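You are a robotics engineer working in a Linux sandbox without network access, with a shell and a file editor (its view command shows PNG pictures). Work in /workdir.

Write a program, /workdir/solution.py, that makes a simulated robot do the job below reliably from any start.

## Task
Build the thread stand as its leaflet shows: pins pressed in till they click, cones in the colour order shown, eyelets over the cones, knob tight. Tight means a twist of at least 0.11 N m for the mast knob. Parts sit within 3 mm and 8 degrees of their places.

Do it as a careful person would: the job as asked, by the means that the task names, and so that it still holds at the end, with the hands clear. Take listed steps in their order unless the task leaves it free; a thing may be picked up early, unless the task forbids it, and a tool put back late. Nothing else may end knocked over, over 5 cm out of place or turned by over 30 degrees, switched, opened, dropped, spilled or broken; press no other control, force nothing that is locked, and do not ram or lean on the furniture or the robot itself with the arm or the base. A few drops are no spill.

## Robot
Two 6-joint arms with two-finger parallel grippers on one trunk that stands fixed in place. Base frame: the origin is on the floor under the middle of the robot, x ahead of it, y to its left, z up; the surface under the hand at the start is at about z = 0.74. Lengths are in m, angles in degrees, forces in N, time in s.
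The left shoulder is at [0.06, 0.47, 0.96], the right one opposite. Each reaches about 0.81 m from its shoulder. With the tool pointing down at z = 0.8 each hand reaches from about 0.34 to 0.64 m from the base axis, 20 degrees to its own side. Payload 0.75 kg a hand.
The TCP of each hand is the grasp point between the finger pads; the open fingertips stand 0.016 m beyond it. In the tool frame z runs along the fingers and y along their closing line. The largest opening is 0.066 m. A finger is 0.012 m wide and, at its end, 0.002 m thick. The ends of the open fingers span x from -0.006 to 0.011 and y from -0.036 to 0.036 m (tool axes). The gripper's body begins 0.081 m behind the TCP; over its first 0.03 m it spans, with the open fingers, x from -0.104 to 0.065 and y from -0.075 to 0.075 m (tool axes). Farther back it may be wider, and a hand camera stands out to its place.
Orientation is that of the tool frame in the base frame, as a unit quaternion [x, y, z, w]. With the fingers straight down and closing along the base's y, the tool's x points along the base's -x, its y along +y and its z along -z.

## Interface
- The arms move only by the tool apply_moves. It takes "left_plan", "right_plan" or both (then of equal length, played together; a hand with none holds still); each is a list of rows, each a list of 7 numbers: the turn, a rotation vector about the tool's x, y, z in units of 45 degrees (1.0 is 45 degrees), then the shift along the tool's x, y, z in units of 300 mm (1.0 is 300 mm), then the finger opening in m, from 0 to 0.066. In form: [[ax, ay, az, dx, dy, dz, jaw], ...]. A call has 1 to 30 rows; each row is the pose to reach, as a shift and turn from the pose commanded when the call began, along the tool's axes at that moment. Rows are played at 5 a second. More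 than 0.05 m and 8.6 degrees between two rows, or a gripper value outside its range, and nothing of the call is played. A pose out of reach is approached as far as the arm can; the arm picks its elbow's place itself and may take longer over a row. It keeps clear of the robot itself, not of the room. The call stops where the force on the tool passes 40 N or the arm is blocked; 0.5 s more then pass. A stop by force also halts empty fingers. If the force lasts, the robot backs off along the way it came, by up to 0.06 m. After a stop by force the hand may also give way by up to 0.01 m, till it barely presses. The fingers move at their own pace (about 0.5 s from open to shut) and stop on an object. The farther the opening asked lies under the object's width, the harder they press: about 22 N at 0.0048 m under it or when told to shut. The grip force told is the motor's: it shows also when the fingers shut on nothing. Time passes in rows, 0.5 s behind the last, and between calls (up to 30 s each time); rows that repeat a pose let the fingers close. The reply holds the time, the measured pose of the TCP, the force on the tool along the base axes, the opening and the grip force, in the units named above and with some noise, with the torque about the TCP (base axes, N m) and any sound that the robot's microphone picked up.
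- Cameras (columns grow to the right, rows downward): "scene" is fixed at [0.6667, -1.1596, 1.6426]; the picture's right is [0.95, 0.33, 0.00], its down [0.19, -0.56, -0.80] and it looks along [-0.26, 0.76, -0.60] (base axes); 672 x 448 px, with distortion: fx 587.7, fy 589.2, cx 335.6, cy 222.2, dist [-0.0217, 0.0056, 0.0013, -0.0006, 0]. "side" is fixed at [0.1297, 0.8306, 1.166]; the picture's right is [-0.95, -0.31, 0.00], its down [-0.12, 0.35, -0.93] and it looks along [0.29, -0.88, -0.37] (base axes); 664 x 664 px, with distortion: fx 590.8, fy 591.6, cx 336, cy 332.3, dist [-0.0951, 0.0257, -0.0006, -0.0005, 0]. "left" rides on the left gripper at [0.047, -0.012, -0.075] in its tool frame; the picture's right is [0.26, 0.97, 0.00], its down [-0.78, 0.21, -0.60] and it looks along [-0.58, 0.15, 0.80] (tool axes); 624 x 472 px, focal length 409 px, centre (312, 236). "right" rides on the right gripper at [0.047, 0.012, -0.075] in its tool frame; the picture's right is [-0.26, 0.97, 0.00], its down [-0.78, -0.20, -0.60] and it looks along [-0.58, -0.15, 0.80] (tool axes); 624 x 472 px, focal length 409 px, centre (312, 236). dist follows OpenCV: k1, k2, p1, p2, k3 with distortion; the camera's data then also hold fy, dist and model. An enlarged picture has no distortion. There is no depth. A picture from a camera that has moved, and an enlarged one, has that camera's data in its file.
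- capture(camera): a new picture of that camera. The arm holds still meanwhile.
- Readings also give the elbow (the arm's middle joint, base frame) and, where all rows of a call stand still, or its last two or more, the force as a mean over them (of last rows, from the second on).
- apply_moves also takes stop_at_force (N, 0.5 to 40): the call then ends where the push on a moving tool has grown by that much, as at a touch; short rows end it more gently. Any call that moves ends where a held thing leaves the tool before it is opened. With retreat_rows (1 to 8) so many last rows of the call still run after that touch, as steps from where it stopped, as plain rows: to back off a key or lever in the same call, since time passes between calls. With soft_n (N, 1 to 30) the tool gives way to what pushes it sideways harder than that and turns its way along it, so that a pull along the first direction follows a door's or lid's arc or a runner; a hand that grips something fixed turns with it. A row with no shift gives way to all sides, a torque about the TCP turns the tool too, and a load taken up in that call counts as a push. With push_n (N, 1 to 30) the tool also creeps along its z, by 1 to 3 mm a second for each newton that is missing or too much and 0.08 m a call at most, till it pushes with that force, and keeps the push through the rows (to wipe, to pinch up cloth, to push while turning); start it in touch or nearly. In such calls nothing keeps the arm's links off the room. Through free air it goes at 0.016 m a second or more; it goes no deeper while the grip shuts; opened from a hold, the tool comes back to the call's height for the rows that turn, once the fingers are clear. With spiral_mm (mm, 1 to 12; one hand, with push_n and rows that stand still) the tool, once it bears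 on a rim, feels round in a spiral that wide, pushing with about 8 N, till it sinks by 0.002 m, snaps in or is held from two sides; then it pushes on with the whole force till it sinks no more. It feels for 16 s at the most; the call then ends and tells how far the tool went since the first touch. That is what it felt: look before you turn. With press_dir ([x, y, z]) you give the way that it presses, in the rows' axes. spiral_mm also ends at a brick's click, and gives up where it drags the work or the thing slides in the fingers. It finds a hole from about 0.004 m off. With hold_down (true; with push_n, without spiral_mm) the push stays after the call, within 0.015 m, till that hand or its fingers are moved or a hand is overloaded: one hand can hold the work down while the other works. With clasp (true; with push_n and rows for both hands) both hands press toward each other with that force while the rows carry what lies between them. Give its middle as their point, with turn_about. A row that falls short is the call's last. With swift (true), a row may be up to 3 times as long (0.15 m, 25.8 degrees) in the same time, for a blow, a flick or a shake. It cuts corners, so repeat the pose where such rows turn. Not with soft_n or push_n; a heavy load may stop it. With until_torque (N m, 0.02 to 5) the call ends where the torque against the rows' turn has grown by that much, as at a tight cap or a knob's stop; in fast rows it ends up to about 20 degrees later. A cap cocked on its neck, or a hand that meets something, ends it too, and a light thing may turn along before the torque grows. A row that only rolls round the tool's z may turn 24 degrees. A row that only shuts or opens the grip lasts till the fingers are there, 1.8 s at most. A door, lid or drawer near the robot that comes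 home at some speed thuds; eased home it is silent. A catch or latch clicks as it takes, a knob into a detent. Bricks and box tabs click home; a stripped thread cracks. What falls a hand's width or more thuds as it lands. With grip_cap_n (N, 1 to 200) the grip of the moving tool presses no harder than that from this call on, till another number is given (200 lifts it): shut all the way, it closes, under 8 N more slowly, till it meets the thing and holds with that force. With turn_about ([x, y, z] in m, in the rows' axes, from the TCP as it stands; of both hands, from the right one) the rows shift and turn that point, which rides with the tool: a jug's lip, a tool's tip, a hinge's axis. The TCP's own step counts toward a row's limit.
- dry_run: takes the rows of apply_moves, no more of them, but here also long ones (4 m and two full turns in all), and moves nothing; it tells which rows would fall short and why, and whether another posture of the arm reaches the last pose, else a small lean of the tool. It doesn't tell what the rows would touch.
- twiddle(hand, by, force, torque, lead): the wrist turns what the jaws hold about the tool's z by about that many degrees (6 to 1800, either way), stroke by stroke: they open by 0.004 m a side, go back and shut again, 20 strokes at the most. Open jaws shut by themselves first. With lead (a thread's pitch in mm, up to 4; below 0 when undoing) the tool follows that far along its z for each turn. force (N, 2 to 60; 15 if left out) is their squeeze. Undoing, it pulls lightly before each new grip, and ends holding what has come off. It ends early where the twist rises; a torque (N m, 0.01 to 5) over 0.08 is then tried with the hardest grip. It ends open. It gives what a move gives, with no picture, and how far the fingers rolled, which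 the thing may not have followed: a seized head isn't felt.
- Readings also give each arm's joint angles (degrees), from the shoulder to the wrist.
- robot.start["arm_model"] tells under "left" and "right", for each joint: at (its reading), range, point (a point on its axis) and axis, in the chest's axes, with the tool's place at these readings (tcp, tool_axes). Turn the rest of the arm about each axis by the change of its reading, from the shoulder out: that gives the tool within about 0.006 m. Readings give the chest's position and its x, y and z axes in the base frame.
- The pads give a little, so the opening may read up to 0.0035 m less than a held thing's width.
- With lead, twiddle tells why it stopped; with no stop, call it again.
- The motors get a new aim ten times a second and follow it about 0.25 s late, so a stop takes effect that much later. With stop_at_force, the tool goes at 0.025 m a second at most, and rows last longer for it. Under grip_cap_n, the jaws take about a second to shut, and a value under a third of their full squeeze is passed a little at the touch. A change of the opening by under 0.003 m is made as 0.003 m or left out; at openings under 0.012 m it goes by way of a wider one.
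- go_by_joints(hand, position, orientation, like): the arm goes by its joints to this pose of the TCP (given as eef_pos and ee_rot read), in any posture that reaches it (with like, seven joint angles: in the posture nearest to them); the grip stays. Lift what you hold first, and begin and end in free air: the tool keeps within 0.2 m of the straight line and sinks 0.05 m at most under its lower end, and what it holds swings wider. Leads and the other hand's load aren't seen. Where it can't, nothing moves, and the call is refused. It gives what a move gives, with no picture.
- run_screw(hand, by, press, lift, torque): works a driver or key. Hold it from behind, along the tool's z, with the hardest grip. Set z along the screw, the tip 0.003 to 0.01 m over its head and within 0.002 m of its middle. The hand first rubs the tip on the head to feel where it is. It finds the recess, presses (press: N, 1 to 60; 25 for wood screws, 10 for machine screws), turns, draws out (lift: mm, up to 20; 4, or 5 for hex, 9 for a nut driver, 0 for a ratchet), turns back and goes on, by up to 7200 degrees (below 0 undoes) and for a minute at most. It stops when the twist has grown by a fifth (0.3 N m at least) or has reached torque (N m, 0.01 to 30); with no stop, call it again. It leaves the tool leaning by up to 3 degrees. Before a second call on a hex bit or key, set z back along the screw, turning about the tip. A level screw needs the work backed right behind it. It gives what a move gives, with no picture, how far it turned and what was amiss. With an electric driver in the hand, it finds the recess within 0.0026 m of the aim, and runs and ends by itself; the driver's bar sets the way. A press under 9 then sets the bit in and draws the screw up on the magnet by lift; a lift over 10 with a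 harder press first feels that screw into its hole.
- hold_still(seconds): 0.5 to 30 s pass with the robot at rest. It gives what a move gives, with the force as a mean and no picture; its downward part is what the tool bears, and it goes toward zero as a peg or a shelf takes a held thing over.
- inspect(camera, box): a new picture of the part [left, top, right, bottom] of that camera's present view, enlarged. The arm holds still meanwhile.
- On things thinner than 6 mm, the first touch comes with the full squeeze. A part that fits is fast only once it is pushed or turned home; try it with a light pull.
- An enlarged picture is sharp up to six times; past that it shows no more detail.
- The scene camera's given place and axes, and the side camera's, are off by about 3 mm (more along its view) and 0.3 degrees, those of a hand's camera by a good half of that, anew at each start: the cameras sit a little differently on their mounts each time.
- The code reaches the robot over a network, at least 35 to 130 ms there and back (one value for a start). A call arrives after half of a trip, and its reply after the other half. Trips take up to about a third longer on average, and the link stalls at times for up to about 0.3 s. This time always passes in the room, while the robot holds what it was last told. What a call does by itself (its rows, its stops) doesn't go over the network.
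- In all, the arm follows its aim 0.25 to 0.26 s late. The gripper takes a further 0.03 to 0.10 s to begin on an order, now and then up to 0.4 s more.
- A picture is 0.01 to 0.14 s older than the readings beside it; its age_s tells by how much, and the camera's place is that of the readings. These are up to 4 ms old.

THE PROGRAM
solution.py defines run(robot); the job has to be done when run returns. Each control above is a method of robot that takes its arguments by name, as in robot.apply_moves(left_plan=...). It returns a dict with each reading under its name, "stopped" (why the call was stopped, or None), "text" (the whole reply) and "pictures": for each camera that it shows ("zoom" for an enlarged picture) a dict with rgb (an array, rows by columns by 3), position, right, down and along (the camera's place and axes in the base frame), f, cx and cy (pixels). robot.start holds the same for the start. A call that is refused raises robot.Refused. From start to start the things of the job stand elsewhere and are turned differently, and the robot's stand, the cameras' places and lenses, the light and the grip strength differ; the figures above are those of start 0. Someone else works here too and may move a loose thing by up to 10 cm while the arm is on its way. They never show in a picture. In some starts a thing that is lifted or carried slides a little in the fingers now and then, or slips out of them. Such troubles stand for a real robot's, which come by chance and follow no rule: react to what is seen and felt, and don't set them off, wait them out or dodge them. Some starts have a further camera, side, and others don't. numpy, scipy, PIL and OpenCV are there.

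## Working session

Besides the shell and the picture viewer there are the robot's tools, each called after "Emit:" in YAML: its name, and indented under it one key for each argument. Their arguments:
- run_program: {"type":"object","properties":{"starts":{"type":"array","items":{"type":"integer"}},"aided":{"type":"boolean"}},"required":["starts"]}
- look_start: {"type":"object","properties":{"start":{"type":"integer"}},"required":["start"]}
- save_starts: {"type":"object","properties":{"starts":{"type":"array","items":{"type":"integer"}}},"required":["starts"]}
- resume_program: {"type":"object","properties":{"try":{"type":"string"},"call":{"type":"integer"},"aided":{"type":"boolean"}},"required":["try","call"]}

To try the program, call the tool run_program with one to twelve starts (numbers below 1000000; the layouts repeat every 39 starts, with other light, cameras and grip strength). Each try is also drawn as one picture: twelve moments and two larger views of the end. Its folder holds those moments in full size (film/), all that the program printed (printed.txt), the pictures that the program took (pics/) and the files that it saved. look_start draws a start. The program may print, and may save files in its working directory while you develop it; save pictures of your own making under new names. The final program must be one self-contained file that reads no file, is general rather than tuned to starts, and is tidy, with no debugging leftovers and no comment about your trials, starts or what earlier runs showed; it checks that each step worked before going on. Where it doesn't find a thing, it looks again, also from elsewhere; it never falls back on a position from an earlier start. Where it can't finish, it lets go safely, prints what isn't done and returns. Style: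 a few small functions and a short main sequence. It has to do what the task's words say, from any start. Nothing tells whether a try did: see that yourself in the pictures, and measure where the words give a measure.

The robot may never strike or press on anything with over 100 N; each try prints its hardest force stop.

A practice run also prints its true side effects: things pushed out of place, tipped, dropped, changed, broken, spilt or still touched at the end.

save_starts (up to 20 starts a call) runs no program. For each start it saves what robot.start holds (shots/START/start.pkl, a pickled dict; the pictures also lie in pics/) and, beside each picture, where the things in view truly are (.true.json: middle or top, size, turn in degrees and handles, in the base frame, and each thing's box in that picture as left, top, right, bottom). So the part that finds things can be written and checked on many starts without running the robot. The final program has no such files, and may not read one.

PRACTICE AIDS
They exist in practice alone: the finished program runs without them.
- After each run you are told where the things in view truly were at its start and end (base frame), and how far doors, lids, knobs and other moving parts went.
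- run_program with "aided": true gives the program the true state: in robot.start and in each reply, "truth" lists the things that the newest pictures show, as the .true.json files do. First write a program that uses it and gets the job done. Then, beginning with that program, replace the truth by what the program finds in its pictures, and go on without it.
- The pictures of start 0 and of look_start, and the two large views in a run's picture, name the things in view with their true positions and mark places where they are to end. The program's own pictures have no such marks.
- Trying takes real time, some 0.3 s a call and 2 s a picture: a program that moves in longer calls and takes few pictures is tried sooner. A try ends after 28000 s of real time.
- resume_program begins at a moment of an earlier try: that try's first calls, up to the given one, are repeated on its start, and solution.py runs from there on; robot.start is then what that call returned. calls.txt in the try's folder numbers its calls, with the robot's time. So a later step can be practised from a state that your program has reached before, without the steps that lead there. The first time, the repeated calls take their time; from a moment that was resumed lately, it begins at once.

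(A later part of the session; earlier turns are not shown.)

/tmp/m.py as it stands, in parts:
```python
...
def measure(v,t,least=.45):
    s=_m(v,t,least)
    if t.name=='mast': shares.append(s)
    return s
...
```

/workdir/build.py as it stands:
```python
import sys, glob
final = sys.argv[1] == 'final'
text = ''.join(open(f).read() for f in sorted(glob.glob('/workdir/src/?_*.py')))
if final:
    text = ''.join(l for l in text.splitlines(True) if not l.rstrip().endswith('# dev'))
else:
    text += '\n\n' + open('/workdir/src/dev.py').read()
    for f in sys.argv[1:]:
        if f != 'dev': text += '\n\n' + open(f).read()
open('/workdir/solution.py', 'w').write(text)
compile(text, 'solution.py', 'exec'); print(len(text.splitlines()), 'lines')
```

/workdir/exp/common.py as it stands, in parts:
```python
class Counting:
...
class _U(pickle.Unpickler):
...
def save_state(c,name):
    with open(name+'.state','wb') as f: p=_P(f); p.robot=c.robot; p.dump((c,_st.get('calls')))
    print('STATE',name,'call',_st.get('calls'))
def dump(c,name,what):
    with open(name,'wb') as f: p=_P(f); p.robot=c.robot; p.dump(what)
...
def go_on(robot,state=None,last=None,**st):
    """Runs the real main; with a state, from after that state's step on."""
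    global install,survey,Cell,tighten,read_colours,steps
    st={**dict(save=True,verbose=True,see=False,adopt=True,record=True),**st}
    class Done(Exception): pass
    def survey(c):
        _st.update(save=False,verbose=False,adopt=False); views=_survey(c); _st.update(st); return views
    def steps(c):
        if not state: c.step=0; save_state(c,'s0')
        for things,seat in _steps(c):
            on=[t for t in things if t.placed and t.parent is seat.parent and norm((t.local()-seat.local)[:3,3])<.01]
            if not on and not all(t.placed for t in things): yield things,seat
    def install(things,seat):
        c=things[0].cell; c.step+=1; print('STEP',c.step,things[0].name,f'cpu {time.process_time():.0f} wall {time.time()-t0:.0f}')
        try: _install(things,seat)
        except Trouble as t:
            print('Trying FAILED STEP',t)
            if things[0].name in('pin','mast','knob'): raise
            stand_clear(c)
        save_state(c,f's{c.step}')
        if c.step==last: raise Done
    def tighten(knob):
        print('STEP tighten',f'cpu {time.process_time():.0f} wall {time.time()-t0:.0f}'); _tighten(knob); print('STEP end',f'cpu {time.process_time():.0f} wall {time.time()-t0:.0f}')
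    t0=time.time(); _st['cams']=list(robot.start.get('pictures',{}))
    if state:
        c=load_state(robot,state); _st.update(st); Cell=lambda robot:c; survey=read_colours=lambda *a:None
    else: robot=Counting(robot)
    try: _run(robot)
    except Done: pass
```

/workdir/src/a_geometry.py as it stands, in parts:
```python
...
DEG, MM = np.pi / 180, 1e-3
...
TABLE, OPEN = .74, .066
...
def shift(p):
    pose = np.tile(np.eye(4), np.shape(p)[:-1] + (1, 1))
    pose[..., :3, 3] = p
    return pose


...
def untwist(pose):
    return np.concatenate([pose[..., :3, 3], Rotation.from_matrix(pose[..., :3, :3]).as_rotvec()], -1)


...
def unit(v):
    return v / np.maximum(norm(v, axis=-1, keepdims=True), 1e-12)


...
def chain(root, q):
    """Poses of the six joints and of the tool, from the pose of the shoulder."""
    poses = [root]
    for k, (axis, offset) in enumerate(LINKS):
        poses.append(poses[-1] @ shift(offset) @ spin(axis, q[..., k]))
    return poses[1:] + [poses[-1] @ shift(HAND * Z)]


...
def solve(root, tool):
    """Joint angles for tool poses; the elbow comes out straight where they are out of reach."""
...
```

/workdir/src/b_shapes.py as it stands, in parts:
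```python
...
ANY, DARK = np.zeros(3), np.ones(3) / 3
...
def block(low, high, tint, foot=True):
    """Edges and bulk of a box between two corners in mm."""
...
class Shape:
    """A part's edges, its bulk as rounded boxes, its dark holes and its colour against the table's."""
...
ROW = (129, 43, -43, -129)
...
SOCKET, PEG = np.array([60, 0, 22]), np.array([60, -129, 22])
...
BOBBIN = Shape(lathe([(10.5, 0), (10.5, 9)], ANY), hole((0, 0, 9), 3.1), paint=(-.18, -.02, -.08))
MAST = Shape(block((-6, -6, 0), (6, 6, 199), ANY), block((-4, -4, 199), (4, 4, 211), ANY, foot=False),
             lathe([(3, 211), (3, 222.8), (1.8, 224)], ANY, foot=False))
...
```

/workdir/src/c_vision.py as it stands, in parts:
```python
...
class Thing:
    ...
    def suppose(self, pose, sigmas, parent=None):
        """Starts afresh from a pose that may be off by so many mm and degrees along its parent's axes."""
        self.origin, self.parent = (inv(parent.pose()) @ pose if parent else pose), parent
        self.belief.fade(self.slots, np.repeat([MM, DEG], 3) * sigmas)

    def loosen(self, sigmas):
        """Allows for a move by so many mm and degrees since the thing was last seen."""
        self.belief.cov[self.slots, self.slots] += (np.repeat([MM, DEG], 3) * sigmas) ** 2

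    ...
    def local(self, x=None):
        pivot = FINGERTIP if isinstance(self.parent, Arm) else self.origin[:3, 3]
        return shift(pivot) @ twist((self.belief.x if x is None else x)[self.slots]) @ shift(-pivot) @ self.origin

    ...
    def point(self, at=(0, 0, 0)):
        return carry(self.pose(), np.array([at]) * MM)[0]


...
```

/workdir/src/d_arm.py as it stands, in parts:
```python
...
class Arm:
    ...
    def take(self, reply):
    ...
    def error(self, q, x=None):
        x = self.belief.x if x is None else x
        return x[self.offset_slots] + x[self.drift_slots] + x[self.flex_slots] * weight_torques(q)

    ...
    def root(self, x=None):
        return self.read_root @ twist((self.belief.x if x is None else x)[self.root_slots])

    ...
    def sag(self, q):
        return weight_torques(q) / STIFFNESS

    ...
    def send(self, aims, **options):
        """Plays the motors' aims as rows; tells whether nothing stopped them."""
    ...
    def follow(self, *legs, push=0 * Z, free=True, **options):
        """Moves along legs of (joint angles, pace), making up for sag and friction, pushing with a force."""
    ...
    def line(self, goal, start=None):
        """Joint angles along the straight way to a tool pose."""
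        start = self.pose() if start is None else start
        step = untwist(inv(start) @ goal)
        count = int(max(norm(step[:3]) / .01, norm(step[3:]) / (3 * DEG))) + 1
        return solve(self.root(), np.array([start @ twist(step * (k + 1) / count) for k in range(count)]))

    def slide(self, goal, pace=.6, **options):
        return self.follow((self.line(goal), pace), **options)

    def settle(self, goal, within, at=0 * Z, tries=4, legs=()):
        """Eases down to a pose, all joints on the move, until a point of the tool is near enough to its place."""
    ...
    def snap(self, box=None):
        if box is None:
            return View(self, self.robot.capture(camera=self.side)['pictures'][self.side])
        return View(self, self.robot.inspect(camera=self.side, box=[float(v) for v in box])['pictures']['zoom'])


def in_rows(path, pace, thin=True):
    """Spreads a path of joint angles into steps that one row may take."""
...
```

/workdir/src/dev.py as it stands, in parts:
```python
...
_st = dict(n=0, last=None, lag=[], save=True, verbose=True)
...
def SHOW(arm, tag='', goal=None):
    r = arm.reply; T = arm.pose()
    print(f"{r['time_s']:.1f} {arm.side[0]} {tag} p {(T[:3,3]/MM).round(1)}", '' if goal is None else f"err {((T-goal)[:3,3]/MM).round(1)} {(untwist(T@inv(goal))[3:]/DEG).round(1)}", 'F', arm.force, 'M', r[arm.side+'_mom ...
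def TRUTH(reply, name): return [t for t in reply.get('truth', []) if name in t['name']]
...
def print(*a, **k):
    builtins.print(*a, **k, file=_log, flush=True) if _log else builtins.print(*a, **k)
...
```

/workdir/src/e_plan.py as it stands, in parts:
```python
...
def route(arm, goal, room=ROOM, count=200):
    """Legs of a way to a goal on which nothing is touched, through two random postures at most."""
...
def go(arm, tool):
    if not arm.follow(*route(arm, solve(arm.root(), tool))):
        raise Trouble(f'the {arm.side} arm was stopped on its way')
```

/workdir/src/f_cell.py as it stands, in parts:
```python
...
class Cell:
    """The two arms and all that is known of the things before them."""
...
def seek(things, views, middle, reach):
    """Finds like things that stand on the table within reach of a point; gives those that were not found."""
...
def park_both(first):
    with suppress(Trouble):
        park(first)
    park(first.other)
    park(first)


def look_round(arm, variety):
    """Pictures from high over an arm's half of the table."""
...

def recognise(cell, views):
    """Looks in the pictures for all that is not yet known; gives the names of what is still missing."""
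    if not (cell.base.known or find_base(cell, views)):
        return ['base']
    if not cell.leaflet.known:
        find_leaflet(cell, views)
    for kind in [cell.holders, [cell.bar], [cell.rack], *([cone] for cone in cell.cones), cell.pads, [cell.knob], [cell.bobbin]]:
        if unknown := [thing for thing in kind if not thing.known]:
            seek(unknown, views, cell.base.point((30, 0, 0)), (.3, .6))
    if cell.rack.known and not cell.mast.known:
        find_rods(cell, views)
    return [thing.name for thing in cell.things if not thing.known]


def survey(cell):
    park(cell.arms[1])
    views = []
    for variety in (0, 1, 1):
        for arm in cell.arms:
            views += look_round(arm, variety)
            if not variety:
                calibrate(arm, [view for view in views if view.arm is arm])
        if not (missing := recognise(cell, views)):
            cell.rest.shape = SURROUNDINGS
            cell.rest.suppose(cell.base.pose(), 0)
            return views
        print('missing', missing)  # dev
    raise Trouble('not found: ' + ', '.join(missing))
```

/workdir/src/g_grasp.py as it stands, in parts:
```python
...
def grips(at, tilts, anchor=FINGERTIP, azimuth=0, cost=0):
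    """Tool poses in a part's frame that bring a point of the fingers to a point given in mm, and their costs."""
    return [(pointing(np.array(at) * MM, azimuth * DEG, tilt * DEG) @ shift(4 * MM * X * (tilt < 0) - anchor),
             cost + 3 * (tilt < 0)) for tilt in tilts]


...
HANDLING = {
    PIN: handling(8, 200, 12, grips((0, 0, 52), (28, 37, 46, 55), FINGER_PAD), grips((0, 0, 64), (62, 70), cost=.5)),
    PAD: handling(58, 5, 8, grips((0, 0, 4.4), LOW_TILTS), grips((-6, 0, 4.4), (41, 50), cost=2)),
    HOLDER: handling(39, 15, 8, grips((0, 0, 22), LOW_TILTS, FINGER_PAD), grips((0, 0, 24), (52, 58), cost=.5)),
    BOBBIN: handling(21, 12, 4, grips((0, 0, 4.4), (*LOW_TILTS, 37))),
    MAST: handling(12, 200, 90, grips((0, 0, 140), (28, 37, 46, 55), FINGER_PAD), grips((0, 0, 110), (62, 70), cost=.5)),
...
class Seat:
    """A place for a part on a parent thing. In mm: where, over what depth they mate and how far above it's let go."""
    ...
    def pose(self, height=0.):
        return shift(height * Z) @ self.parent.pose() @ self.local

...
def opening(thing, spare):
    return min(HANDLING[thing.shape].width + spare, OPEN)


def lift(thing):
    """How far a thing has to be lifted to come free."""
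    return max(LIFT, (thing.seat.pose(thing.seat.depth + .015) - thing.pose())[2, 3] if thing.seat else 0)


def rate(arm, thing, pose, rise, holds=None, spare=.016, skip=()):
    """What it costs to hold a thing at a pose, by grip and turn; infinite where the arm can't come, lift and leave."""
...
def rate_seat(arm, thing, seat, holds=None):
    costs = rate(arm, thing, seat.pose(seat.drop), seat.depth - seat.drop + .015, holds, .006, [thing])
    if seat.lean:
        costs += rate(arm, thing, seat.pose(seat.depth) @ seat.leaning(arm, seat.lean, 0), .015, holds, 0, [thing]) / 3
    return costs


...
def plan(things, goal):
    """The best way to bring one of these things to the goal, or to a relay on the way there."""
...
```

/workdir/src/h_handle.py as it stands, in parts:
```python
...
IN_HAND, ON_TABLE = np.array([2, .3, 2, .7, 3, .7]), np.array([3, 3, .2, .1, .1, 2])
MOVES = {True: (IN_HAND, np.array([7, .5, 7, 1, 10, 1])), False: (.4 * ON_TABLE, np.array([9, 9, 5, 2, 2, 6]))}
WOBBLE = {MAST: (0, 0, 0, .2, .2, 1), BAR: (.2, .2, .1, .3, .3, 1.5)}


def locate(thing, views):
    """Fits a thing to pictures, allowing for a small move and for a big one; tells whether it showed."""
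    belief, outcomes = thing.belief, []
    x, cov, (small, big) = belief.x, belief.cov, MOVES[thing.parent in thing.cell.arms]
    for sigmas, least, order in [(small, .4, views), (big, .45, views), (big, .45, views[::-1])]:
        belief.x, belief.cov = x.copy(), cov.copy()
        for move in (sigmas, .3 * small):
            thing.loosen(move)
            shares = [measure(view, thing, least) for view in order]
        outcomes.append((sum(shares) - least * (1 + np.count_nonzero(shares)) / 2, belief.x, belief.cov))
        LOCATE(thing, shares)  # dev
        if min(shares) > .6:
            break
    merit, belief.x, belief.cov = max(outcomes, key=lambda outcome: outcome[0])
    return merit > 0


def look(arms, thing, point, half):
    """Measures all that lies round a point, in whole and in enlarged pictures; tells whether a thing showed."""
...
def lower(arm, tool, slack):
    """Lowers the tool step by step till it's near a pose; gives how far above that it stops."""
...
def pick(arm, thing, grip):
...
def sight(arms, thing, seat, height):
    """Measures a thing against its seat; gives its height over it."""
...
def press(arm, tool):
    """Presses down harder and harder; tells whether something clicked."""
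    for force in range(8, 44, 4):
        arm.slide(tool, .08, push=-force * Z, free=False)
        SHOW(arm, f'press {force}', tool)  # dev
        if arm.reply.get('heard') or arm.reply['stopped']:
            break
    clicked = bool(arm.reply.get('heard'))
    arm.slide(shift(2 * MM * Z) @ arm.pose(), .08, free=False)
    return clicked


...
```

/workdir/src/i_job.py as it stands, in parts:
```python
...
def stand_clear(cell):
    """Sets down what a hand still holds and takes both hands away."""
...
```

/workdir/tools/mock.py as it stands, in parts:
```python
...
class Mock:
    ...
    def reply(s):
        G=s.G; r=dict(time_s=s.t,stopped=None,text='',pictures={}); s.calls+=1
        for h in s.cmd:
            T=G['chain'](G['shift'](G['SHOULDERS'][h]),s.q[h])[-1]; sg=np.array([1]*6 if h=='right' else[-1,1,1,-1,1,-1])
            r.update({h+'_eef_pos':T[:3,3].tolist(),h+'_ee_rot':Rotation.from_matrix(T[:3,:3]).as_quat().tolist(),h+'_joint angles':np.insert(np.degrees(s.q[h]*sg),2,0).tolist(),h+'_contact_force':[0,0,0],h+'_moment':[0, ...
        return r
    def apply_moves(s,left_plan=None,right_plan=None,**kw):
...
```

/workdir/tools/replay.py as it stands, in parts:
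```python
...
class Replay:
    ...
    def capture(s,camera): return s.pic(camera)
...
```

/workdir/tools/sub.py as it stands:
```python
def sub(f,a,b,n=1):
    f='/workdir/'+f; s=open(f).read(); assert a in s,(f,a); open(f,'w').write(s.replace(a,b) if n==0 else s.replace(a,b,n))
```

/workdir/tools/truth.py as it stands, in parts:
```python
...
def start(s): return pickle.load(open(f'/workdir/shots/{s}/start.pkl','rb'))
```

```bash
cd /workdir; cp -r src src_old5; python - <<'E'
exec(open('tools/sub.py').read())
sub('src/b_shapes.py',"MAST = Shape(block((-6, -6, 0), (6, 6, 199), ANY),","MAST = Shape(block((-5.8, -5.8, 0), (5.8, 5.8, 199), ANY),")
sub('src/h_handle.py','''MOVES = {True: (IN_HAND, np.array([7, .5, 7, 1, 10, 1])), False: (.4 * ON_TABLE, np.array([9, 9, 5, 2, 2, 6]))}
''','')
sub('src/h_handle.py','''def locate(thing, views):
    """Fits a thing to pictures, allowing for a small move and for a big one; tells whether it showed."""
    belief, outcomes = thing.belief, []
    x, cov, (small, big) = belief.x, belief.cov, MOVES[thing.parent in thing.cell.arms]
    for sigmas, least, order in [(small, .4, views), (big, .45, views), (big, .45, views[::-1])]:
        belief.x, belief.cov = x.copy(), cov.copy()
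        for move in (sigmas, .3 * small):
            thing.loosen(move)
            shares = [measure(view, thing, least) for view in order]
        outcomes.append((sum(shares) - least * (1 + np.count_nonzero(shares)) / 2, belief.x, belief.cov))
''','''def moves(thing):
    """A small and a big move that a thing may have made unseen, in mm and degrees."""
    if thing.parent in thing.cell.arms:
        return IN_HAND, np.array([7, .5, 7, 1, 10, 1])
    return .4 * ON_TABLE, np.array([3, 3, 5, 2, 2, 6]) if thing.seat and thing.seat.depth else 3 * ON_TABLE


def locate(thing, views):
    """Fits a thing to pictures, allowing for a small move and for a big one; tells whether it showed."""
    belief, outcomes = thing.belief, []
    x, cov, (small, big) = belief.x, belief.cov, moves(thing)
    for sigmas, doubt, order in [(small, .2, views), (big, .45, views), (big, .45, views[::-1])]:
        belief.x, belief.cov = x.copy(), cov.copy()
        for move in (sigmas, .3 * small):
            thing.loosen(move)
            shares = [measure(view, thing, .4) for view in order]
        outcomes.append((np.mean(shares) - doubt, belief.x, belief.cov))
''')
sub('src/h_handle.py','''    for force in range(8, 44, 4):
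        arm.slide(tool, .08, push=-force * Z, free=False)
''','''    for force in range(8, 40, 4):
        arm.slide(shift(min((arm.pose() - tool)[2, 3], 0) * Z) @ tool, .08, push=-force * Z, free=False)
''')
sub('src/f_cell.py','def recognise(cell, views):','def recognise(cell, views, reach):')
sub('src/f_cell.py','cell.base.point((30, 0, 0)), (.3, .6))','cell.base.point((30, 0, 0)), reach)')
sub('src/f_cell.py','if not (missing := recognise(cell, views)):','if not (missing := recognise(cell, views, (.3, .6)) and recognise(cell, views, (.36, .78))):')
E
cat > exp/x1.py <<'E'
START=int(os.getcwd().split('start')[-1]) if 'start' in os.getcwd() else 0
def radial_of(arm,P): return unit((P-arm.shoulder)*(X+Y))
def own(thing): return (thing.belief.x[thing.slots]/np.repeat([MM,DEG],3)).round(1)
def spiral(arm,push,width):
    arm.send(np.array([arm.aim]*3),push_n=push,spiral_mm=width,press_dir=(-arm.read_pose[2,:3]).tolist()); SHOW(arm,'spiral')
def trials(methods,count):
    def enter(arms,thing,seat,tool):
        arm,height,foot=arms[0],seat.depth,thing.local()[:3,3]; base=thing.cell.base
        for n in range(count):
            m=methods[_st.setdefault('k',START)%len(methods)]; _st['k']+=1
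            lean=seat.lean*(m[0]=='L')
            for _ in range(4):
                sight(arms,thing,seat,height+.006)
                if not (np.abs(tool(height+.015,lean)-arm.pose())[:3]>[.08,.08,.08,.012]).any(): break
                arm.settle(tool(height+.015,lean),(4*MM,6*MM),foot)
            b0,o0,t0=base.point(seat.local[:3,3]/MM),own(thing),arm.reply['time_s']; out=radial_of(arm,b0); heard=False
            if m=='P':
                arm.settle(shift(-.6*MM*out)@tool(height+3*MM),(seat.play,3.5*MM),foot)
                lower(arm,shift(-.6*MM*out)@tool(height-8*MM),2*MM)
            elif m[0]=='S':
                arm.settle(tool(height+3*MM),(1.5*MM,3.5*MM),foot); spiral(arm,int(m[1:]),4); heard=arm.reply.get('heard')
            elif m=='D':
                arm.settle(shift(1.5*MM*out)@tool(height+3*MM),(1.5*MM,3.5*MM),foot)
                arm.follow((np.r_[arm.line(shift(1.5*MM*out)@tool(height-2*MM)),arm.line(shift(-4*MM*out)@tool(height-4*MM),shift(1.5*MM*out)@tool(height-2*MM))],.06),free=False); SHOW(arm,'dragged',tool(height))
                lower(arm,tool(height-8*MM),2*MM)
            else:
                arm.settle(tool(height+3*MM,lean,.029*lean),(seat.play,3.5*MM),foot)
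                lower(arm,tool(height-3*MM,lean,5*MM),4.5*MM)
                arm.slide(tool(height-3*MM,lean,-6*MM),.08,free=False)
                arm.slide(tool(height-6*MM,0,-4*MM),.1,free=False)
                lower(arm,tool(height-8*MM),2*MM)
            t1=arm.reply['time_s']; base.loosen((1,1,0,0,0,.3)); h=sight(arms,thing,seat,height)
            print(f'RESULT {thing.name} {m} depth {(height-h)/MM:.1f} off {((thing.point()-seat.pose()[:3,3])[:2]/MM).round(1)} plate {norm(base.point(seat.local[:3,3]/MM)-b0)/MM:.1f} pivot {(own(thing)-o0)[[0,2,4]].round(1)} t {t1-t0:.0f}',heard or '')
            if heard: seat.clicks=False; return
            if n>=count-2 and h<height-5*MM: lower(arm,tool(seat.drop),2*MM); return
            o0=own(thing); arm.slide(shift((height+.008-h)*Z)@arm.pose(),.1,free=False); arm.slide(tool(height+.012),.3)
        _enter(arms,thing,seat,tool)
    return enter
_enter=enter
def extraction(c,thing,seat,count):
    thing,arm,grip,_=plan([thing],seat); ways=HANDLING[thing.shape]; rack=c.rack; local=thing.local()
    hold=ways.turns[rate(arm,thing,thing.pose(),lift(thing),ways.grips[[grip]]).argmin()]@ways.grips[grip]; arm.jaw=opening(thing,.016)
    go(arm,thing.pose()@hold@shift(-.05*Z))
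    for n in range(count):
        thing.suppose(rack.pose()@local,(.7,.7,.3,.7,.7,0),rack)
        if not look([arm],thing,(thing.pose()@hold)[:3,3],.034): print('RESULT extraction lost'); break
        tool=thing.pose()@hold
        arm.settle(shift(.012*Z)@tool,(1.5*MM,5*MM),legs=[(arm.line(shift(.017*Z)@tool),.5)]); lower(arm,shift(-.5*MM*Z)@tool,1.5*MM)
        arm.grip(0,grip_cap_n=200); start=arm.pose(); r0=rack.pose(); thing.suppose(thing.pose(),IN_HAND,arm)
        pace,side=[(.35,0),(.1,0),(.2,3)][n%3]
        arm.slide(shift(.02*Z+side*MM*radial_of(arm,start[:3,3])*(-1)**n)@start,pace,free=False); SHOW(arm,'lifted',shift(.02*Z)@start)
        v=arm.snap(); x,cov=c.belief.x.copy(),c.belief.cov.copy(); rack.loosen(ON_TABLE); s1=measure(v,rack,0); s1=measure(v,rack,0); d1=(rack.pose()-r0)[:3,3]/MM
        c.belief.x,c.belief.cov=x.copy(),cov.copy(); rack.loosen((3,3,8,4,4,2)); s2=measure(v,rack,0); s2=measure(v,rack,0); d2=(rack.pose()@local-r0@local)[:3,3]/MM
        c.belief.x,c.belief.cov=x,cov; dump(c,f'lift{_st["calls"]}',(c,arm,thing))
        tr=TRUTH(c.robot.capture(camera='scene'),'mast')
        print(f'RESULT lift call {_st["calls"]} pace {pace} side {side} flat {s1:.2f} {d1.round(1)} free {s2:.2f} {d2.round(1)}',[(t['centre'],t['tilt']) for t in tr])
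        arm.slide(start,.15,free=False); arm.grip(opening(thing,.016)); arm.slide(arm.pose()@shift(-.05*Z),.5)
        thing.suppose(rack.pose()@local,1,rack); locate(rack,[arm.snap()])
    thing.suppose(rack.pose()@local,(.7,.7,.3,.7,.7,0),rack); park_both(arm)
def drops(c):
    for n,thing in enumerate([c.holders[0],c.pads[0],c.cones[0],c.holders[1],c.pads[1],c.holders[2],c.cones[1],c.bobbin,c.holders[3],c.knob]):
        try:
            seat=Seat(c.base,(0,ROW[n%4],48),77,30,1); thing,arm,grip,seat=plan([thing],seat); pick(arm,thing,grip)
            turn=HANDLING[thing.shape].turns[rate_seat(arm,thing,seat,inv(thing.local())[None]).argmin()]
            legs=route(arm,solve(arm.root(),seat.pose(seat.depth+.015)@turn@inv(thing.local())))
            path=in_rows(np.vstack([arm.reading]+[p-arm.error(p) for p,_ in legs]),1)[1:]; path=path-arm.sag(path); path=path[:30]; k=c.random.integers(1,len(path))
            steps=untwist(inv(chain(arm.read_root,arm.aim)[-1])@chain(arm.read_root,path[:k+3])[-1])
            rows=np.c_[steps[:,3:]/(45*DEG),steps[:,:3]/.3,np.where(np.arange(len(steps))<k-1,0,OPEN)]
            arm.aim=path[:k+3][-1].copy(); arm.jaw=OPEN; arm.take(c.robot.apply_moves(**{arm.side+'_plan':rows.tolist()})); last=thing.pose()
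            if arm.reply['stopped']: arm.aim=arm.reading.copy()
            thing.suppose(shift(-Z),0); go(arm,shift(.05*Z)@arm.pose()); park_both(arm); dump(c,f'drop{n}',(c,thing,last,_st['calls'])); truth={}
            views=sum((look_round(a,0) for a in c.arms),[]); park_both(arm); dump(c,f'views{n}',(c,thing,last,[(v.arm.side,v.q,v.gap,v.other_hand) for v in views]))
            r=c.robot.capture(camera='scene'); os.makedirs('see',exist_ok=True); cv2.imwrite(f'see/drop{n}.jpg',r['pictures']['scene']['rgb'][...,::-1])
            print(f'RESULT drop {n} {thing.name} row {k}/{len(path)} from {(last[:3,3]/MM).round()} call {_st["calls"]}',[(t['centre'],t['tilt']) for t in TRUTH(r,thing.name.split()[-1])])
            seek([thing],views,last[:3,3],.3)
        except Exception as t: print('RESULT drop failed',repr(t)); stand_clear(c)
        if time.time()-T0>1900: break
def run(robot):
    global enter,T0
    T0=time.time(); robot=Counting(robot); c=Cell(robot); _st.update(save=False,verbose=False,adopt=False); survey(c); _st.update(save=True,verbose=True,record=True); save_state(c,'s0')
    try:
        if START in(2,6,12,27): return drops(c)
        extraction(c,c.pins[1+START%3],Seat(c.base,(0,-43,3.6),18.4,7,1,clicks=True),9)
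        if START in(9,11,20,36):
            enter=trials(['L','S6','S10'],15); install([c.mast],Seat(c.base,SOCKET-18*Z,18,1,1.5,lean=10))
        else:
            enter=trials(['P','S6','D'],6)
            for y in ROW:
                if time.time()-T0<1700: install(c.pins,Seat(c.base,(0,y,3.6),18.4,7,1,clicks=True))
    except Trouble as t: print('RESULT stopped',t)
E
python build.py exp/common.py exp/x1.py
```

```text
1683 lines
```

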